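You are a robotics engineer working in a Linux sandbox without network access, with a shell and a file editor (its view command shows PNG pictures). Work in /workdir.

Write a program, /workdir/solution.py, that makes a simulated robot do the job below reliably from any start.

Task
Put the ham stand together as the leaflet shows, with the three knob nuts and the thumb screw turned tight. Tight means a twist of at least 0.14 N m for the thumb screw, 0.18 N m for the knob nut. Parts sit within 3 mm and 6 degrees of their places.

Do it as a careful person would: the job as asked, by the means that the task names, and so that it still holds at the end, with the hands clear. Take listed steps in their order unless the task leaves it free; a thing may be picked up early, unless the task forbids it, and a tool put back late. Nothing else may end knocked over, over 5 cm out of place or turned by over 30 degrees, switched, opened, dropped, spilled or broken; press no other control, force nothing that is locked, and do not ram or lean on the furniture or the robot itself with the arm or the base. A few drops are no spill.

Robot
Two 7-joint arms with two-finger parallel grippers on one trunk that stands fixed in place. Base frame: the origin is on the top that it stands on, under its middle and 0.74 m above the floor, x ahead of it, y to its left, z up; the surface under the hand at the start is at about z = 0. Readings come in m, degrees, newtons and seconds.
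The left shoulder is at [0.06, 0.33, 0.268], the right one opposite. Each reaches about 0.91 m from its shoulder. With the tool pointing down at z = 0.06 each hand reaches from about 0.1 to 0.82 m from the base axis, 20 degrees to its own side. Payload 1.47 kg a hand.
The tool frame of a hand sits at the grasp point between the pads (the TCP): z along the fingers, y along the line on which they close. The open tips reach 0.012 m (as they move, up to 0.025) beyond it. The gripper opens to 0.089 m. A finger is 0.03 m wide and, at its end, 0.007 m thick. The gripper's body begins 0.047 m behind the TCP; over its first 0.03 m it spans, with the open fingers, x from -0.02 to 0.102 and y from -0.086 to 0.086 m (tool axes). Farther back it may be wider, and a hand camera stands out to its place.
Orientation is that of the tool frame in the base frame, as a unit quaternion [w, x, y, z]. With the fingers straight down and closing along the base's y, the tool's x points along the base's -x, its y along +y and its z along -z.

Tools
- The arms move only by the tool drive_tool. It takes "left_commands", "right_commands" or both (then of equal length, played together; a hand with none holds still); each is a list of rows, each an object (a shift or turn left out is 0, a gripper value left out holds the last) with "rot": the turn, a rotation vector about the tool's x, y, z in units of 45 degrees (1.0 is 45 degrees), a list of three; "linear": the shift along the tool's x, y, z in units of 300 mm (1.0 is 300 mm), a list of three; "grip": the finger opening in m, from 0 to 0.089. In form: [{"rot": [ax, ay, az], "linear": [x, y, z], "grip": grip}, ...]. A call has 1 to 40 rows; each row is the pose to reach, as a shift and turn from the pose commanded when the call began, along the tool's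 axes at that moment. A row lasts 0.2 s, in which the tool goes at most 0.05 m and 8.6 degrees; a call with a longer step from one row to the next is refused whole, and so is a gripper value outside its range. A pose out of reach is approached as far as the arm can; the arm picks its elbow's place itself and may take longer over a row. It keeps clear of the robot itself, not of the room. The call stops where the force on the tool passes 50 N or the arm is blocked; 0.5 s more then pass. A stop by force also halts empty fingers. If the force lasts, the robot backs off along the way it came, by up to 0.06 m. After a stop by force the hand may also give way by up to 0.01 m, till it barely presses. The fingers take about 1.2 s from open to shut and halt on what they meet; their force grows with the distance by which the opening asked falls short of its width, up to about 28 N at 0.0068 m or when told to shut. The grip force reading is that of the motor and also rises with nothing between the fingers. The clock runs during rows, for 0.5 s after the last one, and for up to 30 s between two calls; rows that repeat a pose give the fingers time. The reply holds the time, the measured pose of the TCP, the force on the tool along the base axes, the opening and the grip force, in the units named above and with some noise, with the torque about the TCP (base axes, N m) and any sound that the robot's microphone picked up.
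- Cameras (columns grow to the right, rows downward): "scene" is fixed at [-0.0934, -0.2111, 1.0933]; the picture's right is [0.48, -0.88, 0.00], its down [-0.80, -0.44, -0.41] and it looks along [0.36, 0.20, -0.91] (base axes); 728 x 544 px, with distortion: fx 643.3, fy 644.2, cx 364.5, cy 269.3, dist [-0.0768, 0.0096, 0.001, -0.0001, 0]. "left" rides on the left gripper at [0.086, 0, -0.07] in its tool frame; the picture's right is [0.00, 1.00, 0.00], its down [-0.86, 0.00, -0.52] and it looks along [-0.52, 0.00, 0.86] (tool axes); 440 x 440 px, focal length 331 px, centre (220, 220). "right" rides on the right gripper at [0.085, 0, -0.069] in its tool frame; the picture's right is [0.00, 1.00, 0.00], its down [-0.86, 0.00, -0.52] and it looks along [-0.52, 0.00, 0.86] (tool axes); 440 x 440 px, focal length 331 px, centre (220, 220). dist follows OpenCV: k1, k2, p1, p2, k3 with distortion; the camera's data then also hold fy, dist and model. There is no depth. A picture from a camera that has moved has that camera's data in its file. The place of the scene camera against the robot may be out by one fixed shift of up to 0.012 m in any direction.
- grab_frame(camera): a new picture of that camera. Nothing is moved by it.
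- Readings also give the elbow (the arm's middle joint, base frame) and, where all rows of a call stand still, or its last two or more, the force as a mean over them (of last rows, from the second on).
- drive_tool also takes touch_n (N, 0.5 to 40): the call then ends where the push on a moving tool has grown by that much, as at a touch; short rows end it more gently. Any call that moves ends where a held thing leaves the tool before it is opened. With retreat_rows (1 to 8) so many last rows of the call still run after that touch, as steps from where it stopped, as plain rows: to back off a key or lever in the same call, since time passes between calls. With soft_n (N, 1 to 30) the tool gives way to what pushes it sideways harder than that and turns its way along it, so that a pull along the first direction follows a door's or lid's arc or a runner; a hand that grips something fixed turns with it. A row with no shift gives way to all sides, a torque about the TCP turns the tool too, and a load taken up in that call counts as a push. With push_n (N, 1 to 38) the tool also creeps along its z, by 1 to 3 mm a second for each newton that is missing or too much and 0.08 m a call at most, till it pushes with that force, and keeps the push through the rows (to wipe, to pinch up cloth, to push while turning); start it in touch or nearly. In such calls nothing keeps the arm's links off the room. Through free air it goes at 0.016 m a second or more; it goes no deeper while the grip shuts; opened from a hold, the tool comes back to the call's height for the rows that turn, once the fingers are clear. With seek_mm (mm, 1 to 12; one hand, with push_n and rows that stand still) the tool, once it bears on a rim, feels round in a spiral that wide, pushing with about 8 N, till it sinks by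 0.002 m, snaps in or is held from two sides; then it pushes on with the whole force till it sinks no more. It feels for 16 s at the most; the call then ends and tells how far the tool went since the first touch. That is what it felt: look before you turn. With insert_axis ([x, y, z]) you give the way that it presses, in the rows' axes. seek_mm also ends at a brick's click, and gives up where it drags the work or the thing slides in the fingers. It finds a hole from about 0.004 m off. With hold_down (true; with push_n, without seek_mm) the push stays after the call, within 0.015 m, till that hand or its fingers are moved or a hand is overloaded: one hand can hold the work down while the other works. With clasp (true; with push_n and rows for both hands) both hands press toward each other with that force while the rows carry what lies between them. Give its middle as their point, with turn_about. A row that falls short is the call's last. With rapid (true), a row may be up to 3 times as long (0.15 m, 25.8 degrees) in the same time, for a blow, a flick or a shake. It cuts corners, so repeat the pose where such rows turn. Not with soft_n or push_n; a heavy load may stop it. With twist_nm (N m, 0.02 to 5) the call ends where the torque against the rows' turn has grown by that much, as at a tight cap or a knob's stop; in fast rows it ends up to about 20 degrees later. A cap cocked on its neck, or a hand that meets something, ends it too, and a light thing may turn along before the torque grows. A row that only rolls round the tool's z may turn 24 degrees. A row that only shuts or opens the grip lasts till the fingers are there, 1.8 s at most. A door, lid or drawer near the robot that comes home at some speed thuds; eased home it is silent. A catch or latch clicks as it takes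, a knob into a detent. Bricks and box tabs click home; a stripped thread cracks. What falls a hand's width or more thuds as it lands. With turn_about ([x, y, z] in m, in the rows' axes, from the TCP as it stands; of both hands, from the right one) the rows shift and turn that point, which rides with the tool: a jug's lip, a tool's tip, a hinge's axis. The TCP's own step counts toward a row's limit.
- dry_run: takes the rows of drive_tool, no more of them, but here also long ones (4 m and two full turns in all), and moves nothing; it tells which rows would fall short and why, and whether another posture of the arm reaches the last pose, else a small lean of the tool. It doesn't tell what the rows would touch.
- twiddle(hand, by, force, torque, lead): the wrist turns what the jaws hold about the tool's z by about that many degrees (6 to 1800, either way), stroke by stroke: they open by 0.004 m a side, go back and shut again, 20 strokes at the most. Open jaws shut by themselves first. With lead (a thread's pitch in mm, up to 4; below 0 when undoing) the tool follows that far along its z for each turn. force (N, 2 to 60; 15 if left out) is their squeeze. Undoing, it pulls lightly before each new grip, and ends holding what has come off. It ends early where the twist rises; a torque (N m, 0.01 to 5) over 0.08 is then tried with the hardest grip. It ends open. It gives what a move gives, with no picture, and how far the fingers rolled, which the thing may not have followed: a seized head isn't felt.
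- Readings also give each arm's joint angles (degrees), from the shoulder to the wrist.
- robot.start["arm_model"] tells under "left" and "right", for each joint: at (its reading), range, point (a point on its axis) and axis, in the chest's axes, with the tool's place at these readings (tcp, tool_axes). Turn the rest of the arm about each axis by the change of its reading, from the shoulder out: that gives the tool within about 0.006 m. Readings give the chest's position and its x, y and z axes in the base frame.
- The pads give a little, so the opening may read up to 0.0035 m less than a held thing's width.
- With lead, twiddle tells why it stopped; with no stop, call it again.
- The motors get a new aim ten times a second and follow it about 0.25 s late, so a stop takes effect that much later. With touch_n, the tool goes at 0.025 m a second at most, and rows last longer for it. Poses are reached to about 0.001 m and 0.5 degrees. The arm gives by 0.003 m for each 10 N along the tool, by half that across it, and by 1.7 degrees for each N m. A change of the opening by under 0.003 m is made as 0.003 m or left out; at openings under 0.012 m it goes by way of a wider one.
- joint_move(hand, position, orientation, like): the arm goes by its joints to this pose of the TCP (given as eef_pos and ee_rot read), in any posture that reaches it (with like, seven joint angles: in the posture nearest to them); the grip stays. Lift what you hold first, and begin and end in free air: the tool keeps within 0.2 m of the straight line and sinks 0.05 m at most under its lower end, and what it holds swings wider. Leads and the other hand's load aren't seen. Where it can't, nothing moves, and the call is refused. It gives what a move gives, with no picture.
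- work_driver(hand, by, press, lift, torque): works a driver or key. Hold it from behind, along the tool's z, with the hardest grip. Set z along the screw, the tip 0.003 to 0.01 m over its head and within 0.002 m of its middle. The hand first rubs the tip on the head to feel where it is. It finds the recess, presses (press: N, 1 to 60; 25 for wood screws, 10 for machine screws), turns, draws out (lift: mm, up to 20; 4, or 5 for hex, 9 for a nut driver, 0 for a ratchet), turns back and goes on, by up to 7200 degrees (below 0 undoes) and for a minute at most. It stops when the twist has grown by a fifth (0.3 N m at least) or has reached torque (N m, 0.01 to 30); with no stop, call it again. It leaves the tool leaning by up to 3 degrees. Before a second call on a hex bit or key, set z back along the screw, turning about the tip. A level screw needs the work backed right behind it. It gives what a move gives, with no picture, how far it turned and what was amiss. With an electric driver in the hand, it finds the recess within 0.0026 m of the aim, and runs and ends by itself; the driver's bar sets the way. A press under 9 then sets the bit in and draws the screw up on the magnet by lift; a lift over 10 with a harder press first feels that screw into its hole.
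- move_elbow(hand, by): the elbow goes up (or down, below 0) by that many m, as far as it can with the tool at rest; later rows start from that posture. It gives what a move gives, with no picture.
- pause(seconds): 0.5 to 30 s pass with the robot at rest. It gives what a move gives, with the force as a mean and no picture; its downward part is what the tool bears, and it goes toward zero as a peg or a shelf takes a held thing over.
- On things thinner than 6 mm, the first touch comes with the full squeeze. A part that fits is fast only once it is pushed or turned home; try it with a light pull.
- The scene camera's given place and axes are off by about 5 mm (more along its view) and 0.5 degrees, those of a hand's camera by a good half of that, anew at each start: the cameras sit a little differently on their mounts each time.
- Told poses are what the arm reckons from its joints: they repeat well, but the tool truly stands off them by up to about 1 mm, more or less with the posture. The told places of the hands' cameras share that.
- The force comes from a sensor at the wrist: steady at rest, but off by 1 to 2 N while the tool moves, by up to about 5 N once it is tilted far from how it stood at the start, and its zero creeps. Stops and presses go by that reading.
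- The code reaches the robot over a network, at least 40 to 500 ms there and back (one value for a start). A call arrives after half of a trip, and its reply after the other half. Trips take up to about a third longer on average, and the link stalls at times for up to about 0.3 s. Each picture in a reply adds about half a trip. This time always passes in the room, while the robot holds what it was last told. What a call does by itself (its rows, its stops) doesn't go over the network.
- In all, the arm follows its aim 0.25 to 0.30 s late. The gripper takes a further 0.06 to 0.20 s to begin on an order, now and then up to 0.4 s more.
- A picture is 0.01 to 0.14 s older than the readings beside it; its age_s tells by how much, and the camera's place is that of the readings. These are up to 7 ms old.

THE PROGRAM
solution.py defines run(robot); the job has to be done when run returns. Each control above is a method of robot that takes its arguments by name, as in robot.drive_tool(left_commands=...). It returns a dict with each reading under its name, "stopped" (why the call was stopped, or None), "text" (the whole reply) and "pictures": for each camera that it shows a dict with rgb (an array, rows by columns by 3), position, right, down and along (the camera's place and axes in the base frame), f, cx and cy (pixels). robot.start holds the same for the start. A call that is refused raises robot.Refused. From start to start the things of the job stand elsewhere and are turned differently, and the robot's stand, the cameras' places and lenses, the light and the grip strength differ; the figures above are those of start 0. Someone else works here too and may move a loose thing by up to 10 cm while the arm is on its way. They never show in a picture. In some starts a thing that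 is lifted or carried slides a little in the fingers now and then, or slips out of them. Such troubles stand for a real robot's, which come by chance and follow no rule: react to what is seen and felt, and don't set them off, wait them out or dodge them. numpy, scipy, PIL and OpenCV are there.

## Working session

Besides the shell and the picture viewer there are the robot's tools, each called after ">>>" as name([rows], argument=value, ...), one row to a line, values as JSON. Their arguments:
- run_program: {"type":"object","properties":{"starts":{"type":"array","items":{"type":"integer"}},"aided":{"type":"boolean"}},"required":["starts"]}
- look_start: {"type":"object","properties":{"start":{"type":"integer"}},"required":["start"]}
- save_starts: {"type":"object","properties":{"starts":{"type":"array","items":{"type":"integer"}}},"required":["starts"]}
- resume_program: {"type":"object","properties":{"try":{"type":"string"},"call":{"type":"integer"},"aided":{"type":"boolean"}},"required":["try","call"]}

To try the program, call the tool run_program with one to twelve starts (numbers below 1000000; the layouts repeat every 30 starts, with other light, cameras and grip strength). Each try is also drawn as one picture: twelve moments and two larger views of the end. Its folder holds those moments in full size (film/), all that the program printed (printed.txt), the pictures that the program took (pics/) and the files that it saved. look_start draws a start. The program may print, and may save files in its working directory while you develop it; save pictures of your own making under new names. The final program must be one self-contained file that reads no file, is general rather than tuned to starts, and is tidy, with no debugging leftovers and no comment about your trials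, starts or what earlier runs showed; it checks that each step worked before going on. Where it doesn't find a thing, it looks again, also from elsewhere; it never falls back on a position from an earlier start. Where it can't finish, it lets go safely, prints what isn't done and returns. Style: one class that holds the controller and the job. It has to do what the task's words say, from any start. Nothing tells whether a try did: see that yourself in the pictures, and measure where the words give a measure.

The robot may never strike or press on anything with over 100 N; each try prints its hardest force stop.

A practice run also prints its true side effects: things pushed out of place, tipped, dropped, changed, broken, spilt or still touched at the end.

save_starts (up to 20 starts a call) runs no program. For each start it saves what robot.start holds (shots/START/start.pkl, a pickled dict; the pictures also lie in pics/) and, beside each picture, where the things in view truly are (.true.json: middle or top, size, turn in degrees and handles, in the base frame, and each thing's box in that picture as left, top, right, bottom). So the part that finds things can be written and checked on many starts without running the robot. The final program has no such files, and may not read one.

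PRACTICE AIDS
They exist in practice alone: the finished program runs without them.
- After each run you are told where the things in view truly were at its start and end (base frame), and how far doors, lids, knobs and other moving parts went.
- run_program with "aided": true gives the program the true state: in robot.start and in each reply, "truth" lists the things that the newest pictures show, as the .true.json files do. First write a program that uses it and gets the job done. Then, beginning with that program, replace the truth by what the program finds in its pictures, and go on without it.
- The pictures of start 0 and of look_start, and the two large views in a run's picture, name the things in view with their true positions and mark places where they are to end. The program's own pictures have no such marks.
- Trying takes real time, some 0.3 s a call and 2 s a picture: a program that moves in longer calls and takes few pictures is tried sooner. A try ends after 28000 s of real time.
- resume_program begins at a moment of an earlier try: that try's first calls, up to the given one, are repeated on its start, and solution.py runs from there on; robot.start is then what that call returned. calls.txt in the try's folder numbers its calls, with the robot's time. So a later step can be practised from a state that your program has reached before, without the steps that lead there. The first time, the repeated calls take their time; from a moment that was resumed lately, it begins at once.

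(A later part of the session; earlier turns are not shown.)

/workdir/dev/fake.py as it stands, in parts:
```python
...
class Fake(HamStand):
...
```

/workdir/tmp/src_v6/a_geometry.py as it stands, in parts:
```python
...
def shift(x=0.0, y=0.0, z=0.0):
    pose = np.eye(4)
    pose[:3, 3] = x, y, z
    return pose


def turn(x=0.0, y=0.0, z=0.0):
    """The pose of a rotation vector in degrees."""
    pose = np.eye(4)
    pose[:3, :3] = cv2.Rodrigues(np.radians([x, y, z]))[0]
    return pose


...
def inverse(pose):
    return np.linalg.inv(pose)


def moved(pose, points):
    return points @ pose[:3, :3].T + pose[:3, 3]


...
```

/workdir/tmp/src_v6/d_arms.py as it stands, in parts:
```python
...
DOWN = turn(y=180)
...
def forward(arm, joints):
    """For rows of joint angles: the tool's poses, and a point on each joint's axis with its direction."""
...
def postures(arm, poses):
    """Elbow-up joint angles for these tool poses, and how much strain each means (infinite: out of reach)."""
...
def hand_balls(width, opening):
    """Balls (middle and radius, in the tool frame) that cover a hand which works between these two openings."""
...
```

```bash
cd /workdir; cat dev/build.sh; echo ----; cat dev/debug.py; echo ----; cat dev/stress.py; echo ----; cat dev/ff.sh; echo ---; cat dev/cov.sh; echo ---; cat dev/ed.py; echo; echo ---; cat dev/dr.py; echo ---; cat dev/dr2.py; echo ---; cat dev/dr5.py; ls; ls tries | tail -20
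```

```text
#!/bin/bash
cd /workdir
python3 - "$@" <<'P'
import sys
t='\n\n'.join(open(f'/workdir/src/{n}.py').read().strip('\n')+'\n' for n in('a_geometry','b_shapes','c_vision','d_arms','e_job'))
for extra in sys.argv[1:]: t+=open(f'/workdir/dev/{extra}.py').read()
open('/workdir/solution.py','w').write(t); compile(t,'solution.py','exec'); print(len(t.splitlines()),'lines')
P
----


# ===== development logging =====
import pickle, time, traceback, sys
KINDS={'ham stand board':'board','column':'column','square arm':'arm','hoop':'hoop','cradle block':'block','swivel cradle':'cradle','drip dish':'dish','knob nut':'nut','thumb screw':'screw','leaflet':'leaflet'}
class Spy:
    def __init__(s,r): s._r=r; s.start=r.start; s.Refused=r.Refused; s.n=0; s.f=open('dbg.txt','w'); s.truth=[]; s.tw=[]; s.t0=time.time()
    def say(s,*a): print(*a,file=s.f,flush=True)
    def __getattr__(s,name):
        f=getattr(s._r,name)
        def g(**kw):
            s.n+=1
            try: o=f(**kw)
            except s.Refused as e: s.say(s.n,name,'REFUSED',e); raise
            if name=='grab_frame': s.truth=o.get('truth') or []; s.say(s.n,'pic',kw['camera']); return o
            h=s.job.hand; who=[]; fr=sys._getframe()
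            while fr:
                if fr.f_code.co_name in('feel','fingers','travel','move','park','strokes','tighten','straighten','vantage','set_in','grasp','release','put_down','make_room','screw_down','pick') and fr.f_code.co_name not in who: who.append(fr.f_code.co_name)
                fr=fr.f_back
            s.tw.append(o[h+'_torque'][2])
            if o['time_s']>CAP: raise TimeoutError('time cap')
            rows=kw.get(h+'_commands',[]); opt={k:(v if not isinstance(v,float) else round(v,2)) for k,v in kw.items() if k in('touch_n','push_n','seek_mm','twist_nm','soft_n')}
            extra={k:v for k,v in o.items() if not k.startswith(('left_','right_','chest','text','truth','pic','stopped','time_s')) and 'joints allow' not in k}
            s.say(s.n,f"{o['time_s']:.0f}s",name[:5],'<'.join(who[:2]),h[0],len(rows),opt or '',np.round(np.array(o[h+'_eef_pos'])*1000,1).tolist(),'y%.1f'%heading(Rotation.from_quat(np.roll(o[h+'_ee_rot'],-1)).as_matrix()),'F',o.get(h+'_mean force',o[h+'_contact_force']),'T',o[h+'_torque'],'w',o[h+'_width'],o[h+'_gripper_force'],'j',[round(a) for a in o[h+'_joint angles'][1:4]],(o['stopped'] or '').replace('; the commanded pose is now the measured one',''),extra or '')
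            return o
        return g
class Debug(HamStand):
    def __init__(s,r):
        super().__init__(Spy(r)); s.robot.job=s; s.say=s.robot.say; s.fits=[]; s.views={}
    def look(s):
        v=super().look(); v.n=s.robot.n; v.truth=s.robot.truth
        s.views[v.n]=dict(hand=s.hand,told=v.told,tool=v.tool,focal=v.focal,centre=v.centre,error=v.camera.error,table=getattr(v.camera,'table',None),width=v.width,held=[(r.kind,r.pose) for r in v.riders[1:]],truth=v.truth)
        return v
    def find(s,thing):
        rec=dict(kind=thing.kind,prior=thing.pose,first=s.robot.n,others=[(t.kind,t.pose) for t in s.things(thing)],outline=s.outline,find=True); s.fits.append(rec); s.say('-- find',len(s.fits)-1,thing.kind,np.round(thing.pose[:3,3]*1000).tolist())
        try: super().find(thing)
        finally: rec['last']=s.robot.n
        rec['pose']=thing.pose; s.robot.truth=[t for n,v in s.views.items() if n>rec['first'] for t in v['truth']]
        s.say('   found',not thing.lost,np.round(moved(thing.pose,thing.shape.middle)*1000).tolist(),s.err(thing.kind,thing.pose))
    def err(s,kind,pose):
        sh=SHAPES[kind]; p=moved(pose,sh.corners); c=moved(pose,sh.middle)
        T=[t for t in s.robot.truth if KINDS.get(t['name'])==kind]
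        if not T: return ''
        t=min(T,key=lambda t:math.dist(t['centre'],c)); m=360/sh.turns
        return 'err %s yaw%.0f tilt %.0f/%s'%(np.round((c-t['centre'])*1000,1).tolist(),(heading(pose)-t['yaw']+m/2)%m-m/2,math.degrees(math.acos(np.clip(pose[2,2],-1,1))),t['tilt'])
    def sighted(s,thing,views,unsure,wider,pivot=None):
        fs=[fitted(thing,views,s.things(),one,pivot) for one in(unsure,wider)]
        pose=super().sighted(thing,views,unsure,wider,pivot)
        d=lambda p:'%s %.1fd'%(np.round((moved(p,thing.shape.middle)-moved(thing.pose,thing.shape.middle))*1000,1).tolist(),apart(p,thing.pose)[1])
        s.say('   fit',len(s.fits),thing.kind,'held' if pivot is not None else '','%.2f/%.2f L%.0f'%(fs[0].support,fs[1].support,fs[0].length),*(['NONE'] if pose is None else [d(pose),s.err(thing.kind,pose)]))
        for v in views: s.views[v.n].update(error=v.camera.error,table=v.camera.table,held=[(r.kind,r.pose) for r in v.riders[1:]])
        s.fits.append(dict(kind=thing.kind,prior=thing.pose,pose=pose,views=[v.n for v in views],others=[(t.kind,t.pose) for t in s.things(thing)],unsure=unsure,wider=wider,pivot=pivot,truth=s.robot.truth,near=fs[0].pose,far=fs[1].pose))
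        return pose
    def take_stock(s,views):
        t=time.process_time(); ok=super().take_stock(views); s.robot.truth=[t for v in views for t in v.truth]
        s.say('STOCK',ok,'cpu %.1f'%(time.process_time()-t))
        for t in s.things()[3:]: s.say('   ',t.kind,np.round(t.pose[:3,3]*1000,1).tolist(),'%.0f'%heading(t.pose),'%.2f'%getattr(t,'support',0),s.err(t.kind,t.pose))
        return ok
    def advance(s,step):
        s.say('== STEP',step.name,'after call',s.robot.n)
        try: return super().advance(step)
        except RuntimeError as e: s.say('!! TROUBLE',e); raise
        finally: pickle.dump((s.views,s.fits),open('fits.pkl','wb'))
    def mount(s,step):
        if s.mounted and step.on not in s.mounted: return True
        ok=super().mount(step)
        if not ok:
            s.say('!!!! FAILED',step.name); print('FAILED',step.name)
            if s.held: s.put_back()
        return True
    def grasp(s,part,plan):
        s.say('-- grasp',part.kind,plan.hand,'lean %.0f > %.0f'%(lean(part.pose@plan.grip.pose),lean(plan.pose@plan.grip.pose)),'w',plan.grip.width); super().grasp(part,plan)
    def above(s,step):
        a=super().above(step); off=inverse(s.seat(step))@s.held.pose
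        if getattr(s,'_n',0)!=s.robot.n: s._n=s.robot.n; s.say('   above',np.round(off[:3,3]*1000,1).tolist())
        return a
    def sits(s,step,views,slack):
        m=super().sits(step,views,slack); off=inverse(s.seat(step))@s.mounted[step.name].pose; s.say('   misfit',step.name,np.round(off[:3,3]*1000,1).tolist(),'%.1f'%heading(off),m); return m
    def tighten(s,*a):
        s.robot.tw=[]; r=super().tighten(*a); s.say('   TW',r,s.robot.tw[3:]); return r
    def straighten(s,b):
        r=super().straighten(b); s.say('   STRAIGHT',r,'%.1f'%heading(inverse(s.mounted['board'].pose)@b.pose)); return r
_new_view=new_view
def new_view(picture,camera,position,width):
    v=_new_view(picture,camera,position,width); v.width=width; return v
def run(robot):
    job=Debug(robot)
    try: job.work()
    except Exception: job.say(traceback.format_exc()); print(traceback.format_exc()[-600:])
    job.say('END',job.state['time_s'],'wall',round(time.time()-job.robot.t0))
TRIES=8; CAP=1550
----


# ===== practice only: lets parts fall on purpose, and leaves the knobs loose =====
_Debug=Debug
class Debug(_Debug):
    def __init__(s,r):
        super().__init__(r); s.rng=np.random.default_rng(int(abs(sum(r.start['left_eef_pos'])*1e4+r.start['pictures']['left']['rgb'].sum())))
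        s.drops={st.name:1 for st in STEPS}; s.drops.update({'second knob nut':0,'drip dish':2,'swivel cradle':2}); s.surveys=0; s.dragged=set()
    def screw_down(s,step):
        hand,arc=s.arc(step,s.seat(step),s.things(s.mounted[step.name])); s.say('   arc',hand,len(arc))
        if len(arc)<5: s.at_a_loss('no room to turn')
    def check(s,step,views,slack): return super().check(step,views,step.entry+.002 if step.twist else slack)
    def survey(s):
        if 'board' in s.mounted:
            s.say('!! NOT FOUND'); s.surveys+=1
            lost=[t for t in s.loose if t.lost]
            for t in lost:   # go on with the true place as an obstacle only
                s.loose=[o for o in s.loose if o is not t]
            raise GiveUp()
        super().survey()
    def drag(s,part):
        st=s.way_out(part); b=moved(part.pose,part.shape.middle); s.say('-- DRAG',part.kind,np.round(b*1000).tolist(),'by',np.round(st*1000).tolist())
        super().drag(part); s.find(part); s.say('-- DRAGGED',part.kind,np.round((moved(part.pose,part.shape.middle)-b)*1000).tolist(),'of',np.round(st*1000).tolist())
    def get_ready(s,step):
        super().get_ready(step)
        if s.held or step.name in s.mounted: return
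        for p in s.parts(step.kind)[:1]:
            if not p.sunk and step.name not in s.dragged and s.rng.random()<(.5 if step.kind in('hoop','arm') else .12):
                s.dragged.add(step.name); s.drag(p)
    def mount(s,step):
        try: return super().mount(step)
        except GiveUp: s.say('!!!! FAILED',step.name); print('GAVE UP',step.name); return True
    def set_in(s,step,way):
        if not s.drops[step.name]: return super().set_in(step,way)
        s.drops[step.name]-=1; part=s.held
        goal=shift(z=step.entry+LIFT)@s.seats(step).poses[way]@part.grip.pose
        rows=route(s.arms[s.hand],s.tool(),goal,s.balls(),s.things()+s.parked(s.hand),0.0)
        if not rows: return super().set_in(step,way)
        fine=[p for pair in zip([s.tool(),*rows],rows) for p in between(*pair,1)]
        bearers=[s.mounted['board']]+[t for t in s.fixtures if t.kind!='leaflet']
        over=[k for k,p in enumerate(fine) if k>0 and min(box_distance(t,moved(p@inverse(part.grip.pose),part.shape.middle)[None]*(1,1,0))[0] for t in bearers)<0.02]
        u=s.rng.random(); w=part.grip.width
        if u<.25 or not over:
            s.travel(goal)
            if u<.08: s.move(shift(z=.008-LIFT)@goal)
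            rows=[s.tool()]; ops=[w+.004]; kind='hover'
        else:
            k=s.rng.choice(over); rows=(fine+[fine[-1]]*2)[:k+2]; ops=[None]*k+[w+.004]*2; kind='way %d/%d'%(k,len(fine))
        s.held=None; s.drive(rows,ops); s.fingers(max(0,w-SQUEEZE)); part.pose=s.tool()@inverse(part.grip.pose); part.lost=True
        s.say('-- DROP',part.kind,kind); raise RuntimeError('slipped (on purpose)')
class GiveUp(Exception): pass
TRIES=10; CAP=1300
----
#!/bin/bash
cd /workdir; export OMP_NUM_THREADS=1 OPENBLAS_NUM_THREADS=1
timeout 570 python3 dev/fake.py "list(${1:-range(30)})[::2]" > tmp/f0.txt 2>&1 &
timeout 570 python3 dev/fake.py "list(${1:-range(30)})[1::2]" > tmp/f1.txt 2>&1; wait
cat tmp/f0.txt tmp/f1.txt | grep -v "put together" | uniq -c | sed 's/^ *1 //; s/[a-z]*:[lr]0\(w[0-9]*\)\?>0\(\/[lr]\(158\|75\|68\)\)\? *//g' | cut -c1-200
---
#!/bin/bash
cd /workdir; export OMP_NUM_THREADS=1 OPENBLAS_NUM_THREADS=1; timeout 570 python3 dev/cov.py "list($1)[::2]" > tmp/c0.txt 2>&1 & timeout 570 python3 dev/cov.py "list($1)[1::2]" > tmp/c1.txt 2>&1; wait; cat tmp/c0.txt tmp/c1.txt | wc -l;  cat tmp/c0.txt tmp/c1.txt | grep -E "${2:-BAD|DRAG|x[a-z]|table.*table|IK}" | sed 's/xno grip fits the [a-z]*/ng/' | sort -k4,5 | cut -c1-190
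---
def sub(name,*pairs):
    p=f'/workdir/src/{name}.py'; s=open(p).read()
    for a,b in zip(pairs[::2],pairs[1::2]):
        assert s.count(a)==1,(s.count(a),a)
        s=s.replace(a,b)
    open(p,'w').write(s)
def span(name,a,b,new):
    p=f'/workdir/src/{name}.py'; s=open(p).read(); assert s.count(a)==1,(s.count(a),a); i=s.index(a); j=s.index(b,i+1) if b else len(s)
    open(p,'w').write(s[:i]+new+s[j:])

---
# all find records
exec(open('/workdir/dev/fv.py').read().split("if __name__")[0])
NAME={v:k for k,v in KIND.items()}
def finds(pat='020_*'):
    out=[]
    for d in sorted(glob.glob('/workdir/runs/'+pat)):
        t=os.path.basename(d)
        if not os.path.exists(d+'/fits.pkl'): continue
        _,V,F=logged(t)
        for i,f in enumerate(F):
            if f.get('find') and 'last' in f:
                ns=[n for n in V if f['first']<n<=f['last']][:3]
                if not ns: continue
                T=[x for n in ns for x in V[n]['truth'] if KIND.get(x['name'])==f['kind']]
                oth=[moved(p,SHAPES[k].middle) for k,p in f['others'] if k==f['kind']]
                T=[x for x in T if all(math.dist(x['centre'],o)>.014 for o in oth)]
                out.append(Record(run=t,i=i,ns=ns,T=T[-1] if T else None,ok='pose' in f,**{k:f[k] for k in('kind','prior','others','outline')},pose=f.get('pose')))
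    return out
def load_find(c):
    c.V=[load_view(c.run,n) for n in c.ns]
    tb=[g['table'] for g in logged(c.run)[1].values()]
    for v in c.V: v.colours=colour_shares(v)
    c.things=[thing_at(k,p) for k,p in c.others]
    return c
if __name__=='__main__':
    for j,c in enumerate(finds(os.environ.get('RUN','022_*'))):
        T=c.T; print(j,c.run[9:],c.i,c.kind,len(c.ns),'OK ' if c.ok else 'BAD',T and ([round(a*1000) for a in T['centre']],T['yaw'],T['tilt']), '%.1f'%(1000*math.dist(moved(c.pose,SHAPES[c.kind].middle),T['centre'])) if c.ok and T else '')
    print(T)
---
exec(open("/workdir/dev/dr.py").read().split("\nif __name__")[0])
C=finds(os.environ.get('RUN','022_*')); ims=[]
for j in map(int,sys.argv[1:]):
    c=load_find(C[j])
    for v in c.V[:2]:
        at=np.array(c.T['centre']) if c.T else moved(c.prior,SHAPES[c.kind].middle)*(1,1,0)
        im=cv2.resize(overlay(v,[],1,(at,220 if c.T else 440)),(260,260),interpolation=cv2.INTER_CUBIC); cv2.putText(im,f'{j} {c.kind}',(4,14),0,.45,(0,255,255)); ims.append(im)
tile(ims,6)
---
exec(open("/workdir/dev/dr3.py").read().split("\nif __name__")[0])
C=finds(sys.argv[2] if len(sys.argv)>2 else '020_*')
for j in eval(sys.argv[1]):
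    if j>=len(C): break
    c=C[j]
    if c.kind=='board': continue
    load_find(c); t0=time.time()
    r=searched(c.kind,c.V,c.things,c.outline,[]); F=searched.fits; out=[]
    W=[wrong(c,f.pose) if c.T else (999,0) for f in F]
    good=[f for f,w in zip(F,W) if w[0]<3.5 and w[1]<5]; bad=[(f,w) for f,w in zip(F,W) if not(w[0]<3.5 and w[1]<5)]
    d=lambda f:'s%.2f sh%.2f L%.0f'%(f.support,f.share,f.length); key=lambda f:f.support+.5*f.share
    b=max(bad,key=lambda p:key(p[0]),default=None)
    print(j,c.kind,c.T and c.T['tilt'],len(c.V),'%.0fs'%(time.time()-t0),'OK ' if any(r is g for g in good) else 'none' if r is None else 'BAD',d(max(good,key=key)) if good else '-','|',b and d(b[0])+' d%.0f t%.0f'%b[1],flush=True)
dev
pics
runs
shots
solution.py
src
start0
tmpls: cannot access 'tries': No such file or directory
```

```bash
cd /workdir; cat dev/fake.py; echo ----; cat dev/cov.py; echo; cat dev/sm.py; cat dev/far.py
```

```text
# offline planning test: kinematic robot, perfect sight
exec(open('/workdir/dev/data.py').read()); src('a_geometry','b_shapes','c_vision','d_arms','e_job')
def layout(n):
    for d in SURVEYS:
        if int(d.split('start')[1])%30==n: return survey(d)[2]
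    T={}
    for c in('scene','left','right'):
        j=json.load(open(f'/workdir/shots/{n}/pics/000_{c}.true.json')); j=j if isinstance(j,list) else j['things']
        for t in j: T[(t['name'],tuple(t['centre']))]=t
    return list(T.values())
class Kin:
    Refused=KeyError
    def __init__(s,st): s.start=dict(st)
    def put(s,h,P):
        f=s.f; x,y,z,w=Rotation.from_matrix(P[:3,:3]).as_quat(); f.state[h+'_eef_pos']=P[:3,3]; f.state[h+'_ee_rot']=[w,x,y,z]; f.state[h+'_joint angles']=postures(f.arms[h],P[None])[0][0]
    def joint_move(s,**k): s.put(k['hand'],quatpose(k['position'],k['orientation'])); s.f.t+=4; return s.f.state
    def move_elbow(s,**k): return s.f.state
    def pause(s,**k): return s.f.state
    def drive_tool(s,**k):
        f=s.f; h=f.hand; f.state['stopped']=None; f.t+=.8
        base=f.tool(); last=base; rows=k[h+'_commands']; assert 1<=len(rows)<=40; Ps=[]
        for r in rows:
            P=base@shift(*np.array(r['linear'])*.3)@turn(*np.array(r['rot'])*45); d,a=apart(last,P); rv=rotation_vector(inverse(last)@P)
            assert d<=.05 and (a<=8.6 or (a<=24 and np.hypot(*rv[:2])<1)),(d,a); last=P; f.t+=.2; Ps.append(P)
            if 'grip' in r: f.state[h+'_width']=r['grip']+(0.011 if r['grip']>0 else .002)*(r['grip']<f.state[h+'_width']-.005 and len(rows)==1); f.t+=.7*(d<1e-6 and a<1e-3)
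        if 'twist_nm' in k and f.nst>3: f.state['stopped']='twist'
        f.nst+='twist_nm' in k
        if 'touch_n' in k and f.held and k['touch_n']==2.5: last=shift(z=.006)@last
        q,st=postures(f.arms[h],np.array(Ps)); err=np.abs(forward(f.arms[h],q)[0]-np.array(Ps)).max()
        if err>.001: f.ev.append(f'!IK{err*1000:.0f}')
        s.put(h,last); return f.state
class Fake(HamStand):
    def __init__(s,n):
        st=pickle.load(open(f'/workdir/shots/{n}/start.pkl','rb')); r=Kin(st); r.f=s; super().__init__(r); s.n=n; s.t=0; s.ev=[]; s.nst=0
        s.j=[i for i,d in enumerate(SURVEYS) if int(d.split('start')[1])%30==n][0]
    def look(s): return Record(told=s.tool())
    def tighten(s,*a): super().tighten(*a); return True
    def straighten(s,b): return True
    def take_stock(s,views):
        K,_=pickle.load(open(f'/workdir/tmp/known{s.j}.pkl','rb')); s.outline=np.array([[-.1,-.9],[.75,-.9],[.75,.9],[-.1,.9]]); n=0
        for k,P in K[3:]:
            t=thing_at(k,P); n+=k=="nut"; t.pose=shift(*P[:3,3])@turn(z=heading(P)) if k in RACK else settled(t,[],1)
            if k in RACK: t.pose[2,3]=RACK[k][2,3]; t.sunk=.03
            if k=='board': s.mounted['board']=t
            elif k in('leaflet','tray','rack'): s.fixtures.append(t)
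            elif k!='nut' or n<4: s.loose.append(t)
        return True
    def sighted(s,t,*a,**k): return t.pose
    def sight_held(s,v): pass
    def find(s,t): s.ev.append('FIND'+t.kind); t.lost=False
    def drag(s,p):
        st=s.way_out(p); s.ev.append('DRAG'+p.kind); super().drag(p); p.pose=shift(*st)@p.pose
        if p.kind=='block' and abs(p.pose[2,2])<.5 and abs(unit(st)@p.pose[:3,2])>.6: p.pose=shift(*floor_at(moved(p.pose,p.shape.middle),s.things(p)))@turn(z=heading(p.pose))
    def sight_seat(s,*a): pass
    def check(s,*a): return True
    def grasp(s,part,plan):
        s.ev.append(f"{part.kind[:3]}:{plan.hand[0]}{lean(part.pose@plan.grip.pose):.0f}"+(f"w{plan.grip.width*1000:.0f}" if part.kind in('dish','cradle') else '')); super().grasp(part,plan)
        if part.kind=='board': s.ev[-1]+='(%.0f,%.0f)'%tuple(apart(part.pose,plan.pose)*np.array([1000,1]))
    def set_in(s,step,way):
        s.ev[-1]+=f">{lean(s.seats(step).poses[way]@s.held.grip.pose):.0f}"; super().set_in(step,way); s.note(s.held,s.seats(step).poses[way]); s.held.grip.pose=inverse(s.held.pose)@s.tool()
    def put_down(s,pose): s.ev[-1]+=f">table{math.degrees(math.acos(min(1,pose[2,2]))):.0f}"; super().put_down(pose); 
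    def screw_down(s,step):
        hand,arc=s.arc(step,s.seat(step),s.things(s.mounted[step.name])); s.ev[-1]+=f"/{hand[0]}{7.5*(len(arc)-1):.0f}"; s.nst=0; s.mounted[step.name].pose=shift(z=.007)@s.mounted[step.name].pose; super().screw_down(step)
if __name__=='__main__':
    for n in eval(sys.argv[1]):
        if n in (9,17,19,21): continue
        t=time.time(); f=Fake(n); f.work(); print(n,f'{f.t:.0f}s cpu{time.time()-t:.0f}',' '.join(f.ev),flush=True)
----
# recovery planning on random landing poses
exec(open('/workdir/dev/fake.py').read().split("if __name__")[0])
import copy,io,traceback
LAY=[n for n in range(30) if n not in (9,17,19,21)]
def ready(n):
    f=Fake(n); f.unfold(); f.get_ready(STEPS[0]); return f
def case(seed):
    rng=np.random.default_rng(seed); n=int(rng.choice(LAY)); k=int(rng.choice([0,1,3,4,5,5,6,7,8,9,9]))
    f=ready(n)
    for st in STEPS[:k]: f.enlist(st,f.parts(st.kind)[0],0); f.done.add(st.name)
    st=STEPS[k]; p=f.parts(st.kind)[0]; home=p.pose[:3,3].copy(); seat=f.seat(st)[:3,3]; sh=p.shape
    for _ in range(500):
        u=rng.uniform(0,1.1); xy=(home+u*(seat-home))[:2]+rng.normal(size=2)*.04; r=int(rng.integers(len(sh.rests)))
        P=shift(*floor_at(np.r_[xy,0],f.things(p)))@turn(z=rng.uniform(0,360))@sh.rests[r]@sh.twins[rng.integers(len(sh.twins))]
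        pts=moved(P,sh.edges[:,:3])+(0,0,.0005)
        if all(depth_outside(t.shape.planes,moved(inverse(t.pose),pts)).min()>0 and depth_outside(sh.planes,moved(inverse(P)@t.pose,t.shape.edges[:,:3] if len(t.shape.edges) else t.shape.corners)).min()>-.0006 for t in f.things(p)): break
    p.pose=P; p.sunk=0; f.ev=[]; f.t=0
    return f,st,p,f'{seed} L{n} {st.kind}{k} rest{r} {np.round(moved(P,sh.middle)*1000).astype(int).tolist()}'
if __name__=='__main__':
    for seed in eval(sys.argv[1]):
        t=time.time()
        with contextlib.redirect_stdout(io.StringIO()) as o:
            f,st,p,tag=case(seed)
            try: ok=f.mount(st)
            except Exception: ok=traceback.format_exc()[-300:]
        msgs=[l.split(': ')[-1] for l in o.getvalue().splitlines()]
        print('OK ' if ok is True else f'BAD {ok}',tag,f'cpu{time.time()-t:.0f}',' '.join(f.ev),[f'{len(list(g))}x{m}' for m,g in itertools.groupby(msgs)] or '',flush=True)

# compact summary of a try: no stroke lines
import sys,re
for d in sys.argv[2:]:
    pat=sys.argv[1]; on=False; print('#####',d)
    for l in open(f'/workdir/runs/{d}/dbg.txt'):
        l=l.rstrip()
        if l.startswith('== STEP'): on=bool(re.search(pat,l))
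        if not on or re.match(r'\d+ pic',l) or re.search('strokes|tighten',l): continue
        l=re.sub(r'stopped in row (\d+) \(\w+ hand\): ',r'STOP\1 ',l).replace('the force on the tool changed by as much as was asked','touch')
        l=re.sub(r"; the commanded pose.*?(\{|$)",r' \1',l); l=re.sub(r"\{'stops so far.*",'',l); l=re.sub(r"\{'\w+ hand out of reach, approached as far as the arm can': ",'SHORT ',l)
        l=re.sub(r' T \[.*?\]','',l).replace(', ',' ').replace('drive ','').replace("'",'')
        print(l[:250])
import re,glob,math,sys
rows=[]
for f in sorted(glob.glob('/workdir/runs/01[6-9]_*/dbg.txt')+glob.glob('/workdir/runs/02*/dbg.txt')):
    for l in open(f):
        m=re.match(r'\s+fit (\d+) (\w+) (held)? ?([\d.]+)/([\d.]+) L(\d+) \[(.*?)\] ([\d.]+)d err \[(.*?)\] yaw(\S+) tilt (\S+)',l)
        if m:
            n,fa=float(m[4]),float(m[5]); d=eval(m[7]); e=eval(m[9])
            rows.append((f.split('/')[3],m[1],m[2],bool(m[3]),n,fa,int(m[6]),d,float(m[8]),e,m[11],fa>max(n+.06,.6)))
held=sys.argv[1]=='held'
R=[r for r in rows if r[3]==held]; print(len(R))
for r in sorted(R,key=lambda r:(r[2],r[4])):
    before=math.dist(r[7],r[9]); after=math.hypot(*r[9])
    if (r[11] and math.hypot(*r[7])>1.5) or after>float(sys.argv[2]): print('FAR ' if r[11] else 'near',r[0][:3]+r[0][9:],r[1],r[2],r[4],r[5],r[6],list(r[7]),r[8],'err %.1f>%.1f'%(before,after),r[10])
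```

```bash
cd /workdir; export OMP_NUM_THREADS=1 OPENBLAS_NUM_THREADS=1; cat > /tmp/t.py <<'E'
exec(open('/workdir/dev/fake.py').read().split("if __name__")[0])
np.set_printoptions(suppress=True,precision=3,linewidth=150)
f=Fake(0); arm=f.arms['left']; print(arm.limits.T)
for r,z,tilt in((.55,.35,0),(.3,.58,0),(.35,.55,0),(.32,.52,0),(.3,.5,0),(.33,.45,0),(.30,.42,0)):
    A=shift(*arm.shoulder[:2])@turn(z=110)
    P=A@shift(r,0,z)@turn(z=180)@turn(y=tilt)@DOWN
    q,s=postures(arm,P[None]); T,p,a=forward(arm,q)
    b=hand_balls(.089,.089); bb=moved(inverse(A)@P,b[:,:3])
    print(r,z,q[0].round(),s, 'elbow',moved(inverse(A),p[0,3]),'wrist',moved(inverse(A),p[0,5]),'hand',(bb-b[:,3:]).min(0),(bb+b[:,3:]).max(0))
E
python3 /tmp/t.py; ls runs | tail -14; ls runs/022*178
```

```text
[[-175. -116. -175.   -3. -175.  -95. -175.]
 [ 175.  118.  175.  181.  175.  178.  175.]]
0.55 0.35 [-110.   15.    0.   78.   -0.   87.    0.] [0.044] elbow [ 0.128 -0.     0.537] wrist [ 0.474 -0.     0.597] hand [ 0.487 -0.088  0.338] [0.663 0.088 0.652]
0.3 0.58 [-110.  -12.    0.   67.   -0.  125.    0.] [0.141] elbow [-0.011 -0.     0.566] wrist [ 0.224 -0.     0.827] hand [ 0.237 -0.088  0.568] [0.413 0.088 0.882]
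0.35 0.55 [-110.   -8.    0.   70.   -0.  118.    0.] [0.1] elbow [ 0.01  -0.     0.566] wrist [ 0.274 -0.     0.797] hand [ 0.287 -0.088  0.538] [0.463 0.088 0.852]
0.32 0.52 [-110.  -18.    0.   85.   -0.  113.    0.] [0.019] elbow [-0.042 -0.     0.563] wrist [ 0.244 -0.     0.767] hand [ 0.257 -0.088  0.508] [0.433 0.088 0.822]
0.3 0.5 [-110.  -24.    0.   94.   -0.  110.    0.] [0.01] elbow [-0.071 -0.     0.557] wrist [ 0.224 -0.     0.747] hand [ 0.237 -0.088  0.488] [0.413 0.088 0.802]
0.33 0.45 [-110.  -23.    0.  103.   -0.  101.    0.] [0.007] elbow [-0.068 -0.     0.558] wrist [ 0.254 -0.     0.697] hand [ 0.267 -0.088  0.438] [0.443 0.088 0.752]
0.3 0.42 [-110.  -31.    0.  114.   -0.   97.    0.] [0.007] elbow [-0.106 -0.     0.546] wrist [ 0.224 -0.     0.667] hand [ 0.237 -0.088  0.408] [0.413 0.088 0.722]
020_start147
021_start5
022_start150
022_start151
022_start152
022_start154
022_start155
022_start157
022_start158
022_start160
022_start161
022_start162
022_start174
022_start178
calls.txt
dbg.txt
film
film.png
pics
printed.txt
solution.py
```

```bash
cd /workdir; grep -n -B12 -A3 "no free way" runs/022_start154/dbg.txt | cut -c1-230 | head -90
```

```text
413-270 pic right
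414-   fit 63 cradle  0.88/0.89 L854 [0.4, -0.3, -0.1] 0.2d err [-0.1, 0.5, -0.2] yaw22 tilt 90/90
415-271 592s drive move<grasp r 2  [445.3, -107.2, 59.4] y152.9 F [-0.1, 0.1, 0.0] T [-0.01, 0.0, 0.01] w 0.02 0.2 j [46, 5, 90]  
416-272 594s drive feel<grasp r 8 {'touch_n': 6} [418.4, -92.9, 42.6] y152.7 F [0.5, 0.1, 0.2] T [-0.01, 0.03, 0.05] w 0.02 0.1 j [44, 6, 97]  
417-273 595s drive fingers<grasp r 1  [418.4, -92.9, 42.5] y152.7 F [0.37, 0.1, 0.06] T [-0.04, 0.05, 0.04] w 0.0044 26.6 j [44, 6, 97]  
418-274 597s drive move<pick r 5  [418.6, -91.9, 92.4] y152.6 F [0.1, 0.3, -1.6] T [-0.05, -0.07, 0.05] w 0.0044 26.6 j [38, 7, 98]  
419-275 599s drive set_in r 3  [410.3, -87.7, 158.6] y142.1 F [-0.3, 0.5, 0.0] T [-0.03, -0.01, 0.05] w 0.008 0.2 j [32, 6, 96]  
420-276 600s drive fingers<set_in r 1  [410.3, -87.7, 158.6] y142.1 F [-0.13, 0.31, -0.09] T [-0.02, -0.02, 0.03] w 0.0 23.0 j [32, 6, 96]  
421--- DROP cradle way 1/15
422-!! TROUBLE slipped (on purpose)
423-== STEP swivel cradle after call 276
424--- find 64 cradle [340.0, -39.0, 161.0]
425:!! TROUBLE there is no free way for the right hand
426-== STEP swivel cradle after call 276
427--- find 65 cradle [340.0, -39.0, 161.0]
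428:!! TROUBLE there is no free way for the right hand
429-== STEP swivel cradle after call 276
430--- find 66 cradle [340.0, -39.0, 161.0]
431:!! TROUBLE there is no free way for the right hand
432-== STEP swivel cradle after call 276
433--- find 67 cradle [340.0, -39.0, 161.0]
434-277 605s drive travel<vantage r 14  [412.9, -102.3, 206.8] y84.9 F [-0.2, 0.0, 0.2] T [-0.01, -0.02, 0.0] w 0.0884 0.2 j [12, 4, 105]  
--
821-550 1211s joint travel<park r 0  [-360.9, -684.3, 349.9] y-139.8 F [0.2, 0.1, 0.5] T [-0.03, 0.03, -0.01] w 0.0888 0.1 j [15, -4, 78]  
822-551 1215s drive travel<vantage l 15  [120.7, 680.6, 340.0] y98.5 F [-0.4, -1.1, -0.2] T [0.16, -0.06, 0.0] w 0.0888 0.0 j [-26, 20, 122]  
823-552 1218s drive travel<vantage l 14  [242.1, 413.6, 212.3] y59.7 F [-0.2, -0.6, -0.3] T [0.12, -0.04, 0.0] w 0.0888 0.0 j [-71, 31, 161]  
824-553 1220s joint travel<vantage l 0  [241.7, 413.3, 211.8] y59.9 F [-0.6, -1.0, 0.2] T [0.16, -0.09, 0.0] w 0.0888 0.1 j [-60, 0, 163]  
825-554 pic left
826-   found True [171.0, 294.0, 19.0] err [-1.4, -0.8, 0.0] yaw-1 tilt 180/180
827--- DRAGGED screw [-2.0, 2.0, 0.0] of [-27.0, -65.0, 0.0]
828--- grasp screw right lean 15 > 15 w 0.032
829-555 1232s drive travel<park l 15  [95.2, 699.1, 342.9] y101.4 F [-0.6, -1.0, 0.4] T [0.18, -0.1, -0.01] w 0.0888 0.0 j [-24, -30, 118]  
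830-556 1234s joint travel<park l 0  [96.0, 698.4, 343.3] y101.4 F [-0.4, -0.8, 0.3] T [0.13, -0.07, 0.0] w 0.0888 0.1 j [-21, -2, 119]  
831-557 1238s drive travel<park l 14  [-360.1, 684.5, 351.7] y140.1 F [-0.5, -0.9, 0.2] T [0.15, -0.09, 0.0] w 0.0888 0.0 j [18, -33, 77]  
832-558 1240s joint travel<park l 0  [-360.3, 684.5, 350.2] y140.1 F [-0.6, -1.0, 0.5] T [0.17, -0.09, 0.0] w 0.0888 0.0 j [15, -4, 78]  
833:!! TROUBLE there is no free way for the right hand
834-== STEP thumb screw after call 558
835--- grasp screw right lean 15 > 15 w 0.032
836-559 1246s drive travel<grasp r 16  [181.1, -889.5, 328.3] y-118.7 F [0.1, 0.4, 0.1] T [-0.06, 0.02, 0.01] w 0.048 0.1 j [17, 19, 80]  
```

```bash
cd /workdir; grep -n -B10 -A8 "no free way" runs/022_start161/dbg.txt | cut -c1-230 | head -60; grep -c "no free way" runs/0[12]*/dbg.txt | grep -v ":0"
```

```text
794-520 1209s drive travel<vantage r 16  [212.5, 119.8, 319.9] y79.9 F [0.1, 0.1, 0.2] T [-0.02, 0.01, 0.02] w 0.0888 0.0 j [-1, 30, 103]  
795-521 1210s joint travel<vantage r 0  [213.1, 119.0, 321.3] y80.2 F [0.2, 0.0, 0.2] T [-0.02, 0.02, 0.02] w 0.0888 0.1 j [-1, 30, 103]  
796-522 1214s drive travel<vantage r 16  [60.4, 120.6, 230.8] y179.9 F [0.1, 0.0, 0.2] T [-0.01, 0.01, 0.02] w 0.0888 0.0 j [-4, 37, 120]  
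797-523 1216s joint travel<vantage r 0  [60.9, 120.5, 231.4] y179.8 F [0.2, 0.2, 0.3] T [-0.05, 0.02, 0.02] w 0.0888 0.1 j [-4, 4, 120]  
798-524 pic right
799-525 1220s drive travel<vantage r 12  [160.8, 186.5, 370.2] y120.2 F [-0.1, 0.2, 0.2] T [-0.04, -0.02, 0.02] w 0.0888 0.1 j [11, 2, 80]  
800-526 1223s drive travel<vantage r 12  [293.5, 253.9, 230.5] y60.0 F [0.0, 0.3, 0.3] T [-0.05, 0.01, 0.02] w 0.0888 0.1 j [33, -13, 72]  
801-527 pic right
802-   found True [219.0, 97.0, 38.0] err [0.2, 0.0, 0.0] yaw0 tilt 0/0
803--- grasp dish right lean 0 > 0 w 0.0023
804:!! TROUBLE there is no free way for the right hand
805-== STEP drip dish after call 527
806--- grasp dish right lean 0 > 0 w 0.0023
807:!! TROUBLE there is no free way for the right hand
808-== STEP drip dish after call 527
809--- grasp dish right lean 15 > 15 w 0.0023
810-528 1238s drive travel<grasp r 18  [248.7, 121.1, 139.8] y-6.8 F [0.2, 0.2, 0.0] T [-0.03, 0.03, 0.03] w 0.0185 0.1 j [14, -19, 115]  
811-529 pic right
812-   fit 130 dish  0.87/0.91 L945 [-0.1, -0.3, -0.6] 0.3d err [0.1, -0.3, -0.6] yaw0 tilt 0/0
813-530 1240s drive move<grasp r 3  [234.9, 121.7, 95.2] y-6.6 F [0.1, 0.0, 0.0] T [-0.01, 0.01, 0.02] w 0.0185 0.1 j [17, -17, 119]  
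814-531 pic right
815-   fit 131 dish  0.82/0.89 L1126 [-0.2, 0.4, -0.2] 0.2d err [-0.1, 0.1, -0.8] yaw0 tilt 0/0
runs/014_start60/dbg.txt:1
runs/020_start137/dbg.txt:1
runs/022_start154/dbg.txt:4
runs/022_start161/dbg.txt:2
```

```bash
cd /workdir; export OMP_NUM_THREADS=1 OPENBLAS_NUM_THREADS=1; cp -r src tmp/src_v6b; python3 dev/dr.py | grep -E "nut|BAD|^31 " | cut -c1-120; python3 dev/dr2.py 34 60 61 83 106 108 110 125 37 62 52 72
```

```text
1 150 24 nut 3 OK  ([30, 177, 10], -22.0, 180) 1.2
3 150 69 nut 3 OK  ([521, 297, 16], -89.0, 90) 1.2
4 150 72 nut 3 OK  ([383, 379, 16], 79.0, 90) 1.5
5 150 75 nut 3 OK  ([383, 379, 16], 79.0, 90) 1.5
6 150 78 nut 3 OK  ([383, 379, 16], 79.0, 90) 1.1
7 150 81 nut 3 OK  ([383, 379, 16], 79.0, 90) 0.4
13 151 24 nut 3 OK  ([497, -152, 12], -29.0, 39) 1.2
15 151 56 nut 3 OK  ([472, -129, 10], 123.0, 180) 0.6
16 151 62 nut 3 OK  ([320, -350, 38], 95.0, 38) 2.7
17 151 65 nut 3 OK  ([320, -350, 38], 95.0, 38) 0.5
25 152 23 nut 3 OK  ([515, 163, 10], 117.0, 0) 2.2
27 152 69 nut 3 OK  ([122, -132, 10], 51.0, 0) 1.7
28 152 72 nut 3 OK  ([251, -22, 36], 67.0, 0) 1.4
31 152 116 hoop 3 OK  ([335, 336, 11], -85.0, 90) 23.3
34 154 10 nut 3 OK  ([238, 58, 36], 39.0, 180) 7.0
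37 154 49 nut 3 BAD ([295, 57, 56], 44.0, 180) 
47 155 17 nut 3 OK  ([458, 114, 10], 71.0, 0) 0.7
48 155 24 nut 3 OK  ([256, 480, 16], -95.0, 90) 0.6
52 155 72 nut 3 BAD ([284, 229, 32], -80.0, 38) 
58 155 129 hoop 3 BAD ([243, 266, 39], 120.0, 96) 
60 157 23 nut 3 OK  ([257, 264, 39], 127.0, 167) 7.3
61 157 25 nut 3 OK  ([257, 264, 39], 127.0, 167) 7.2
62 157 42 nut 3 BAD ([224, 297, 41], 30.0, 180) 
71 158 18 nut 3 OK  ([474, 133, 10], -5.0, 0) 0.6
72 158 25 nut 3 BAD ([252, 188, 46], -153.0, 153) 
74 158 59 nut 3 OK  ([263, 323, 10], -44.0, 180) 0.7
75 158 75 cradle 3 BAD ([403, -250, 20], -155.0, 54) 
82 160 7 nut 3 OK  ([470, 79, 10], 76.0, 0) 0.8
83 160 14 nut 3 OK  ([263, 112, 33], -67.0, 167) 7.2
85 160 52 nut 3 OK  ([257, 137, 36], 148.0, 0) 1.0
95 161 11 nut 3 OK  ([77, 247, 10], -113.0, 0) 1.1
97 161 49 nut 3 OK  ([24, 132, 10], -114.0, 180) 0.5
98 161 52 nut 3 OK  ([433, 59, 16], -41.0, 90) 0.4
106 162 13 nut 3 OK  ([283, 182, 30], 68.0, 180) 10.5
108 162 43 nut 3 OK  ([283, 182, 30], 68.0, 180) 6.7
110 162 60 nut 3 OK  ([338, 73, 36], 26.0, 180) 6.6
111 162 61 nut 3 OK  None 
112 162 63 nut 3 OK  None 
113 162 66 nut 3 OK  None 
114 162 69 nut 3 OK  None 
115 162 71 nut 3 OK  None 
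116 162 74 nut 3 OK  None 
117 162 77 nut 3 OK  None 
122 162 123 dish 1 BAD None 
125 174 21 nut 3 OK  ([263, 114, 33], 139.0, 165) 5.2
126 174 52 nut 3 OK  ([273, 89, 30], 141.0, 180) 15.7
127 174 53 nut 3 OK  ([254, 101, 30], 143.0, 180) 11.0
128 174 55 nut 3 OK  ([254, 101, 30], 143.0, 180) 7.5
129 174 72 nut 3 OK  ([295, 10, 56], 105.0, 180) 6.4
130 174 89 nut 3 OK  ([295, 10, 56], 75.0, 180) 1.6
```

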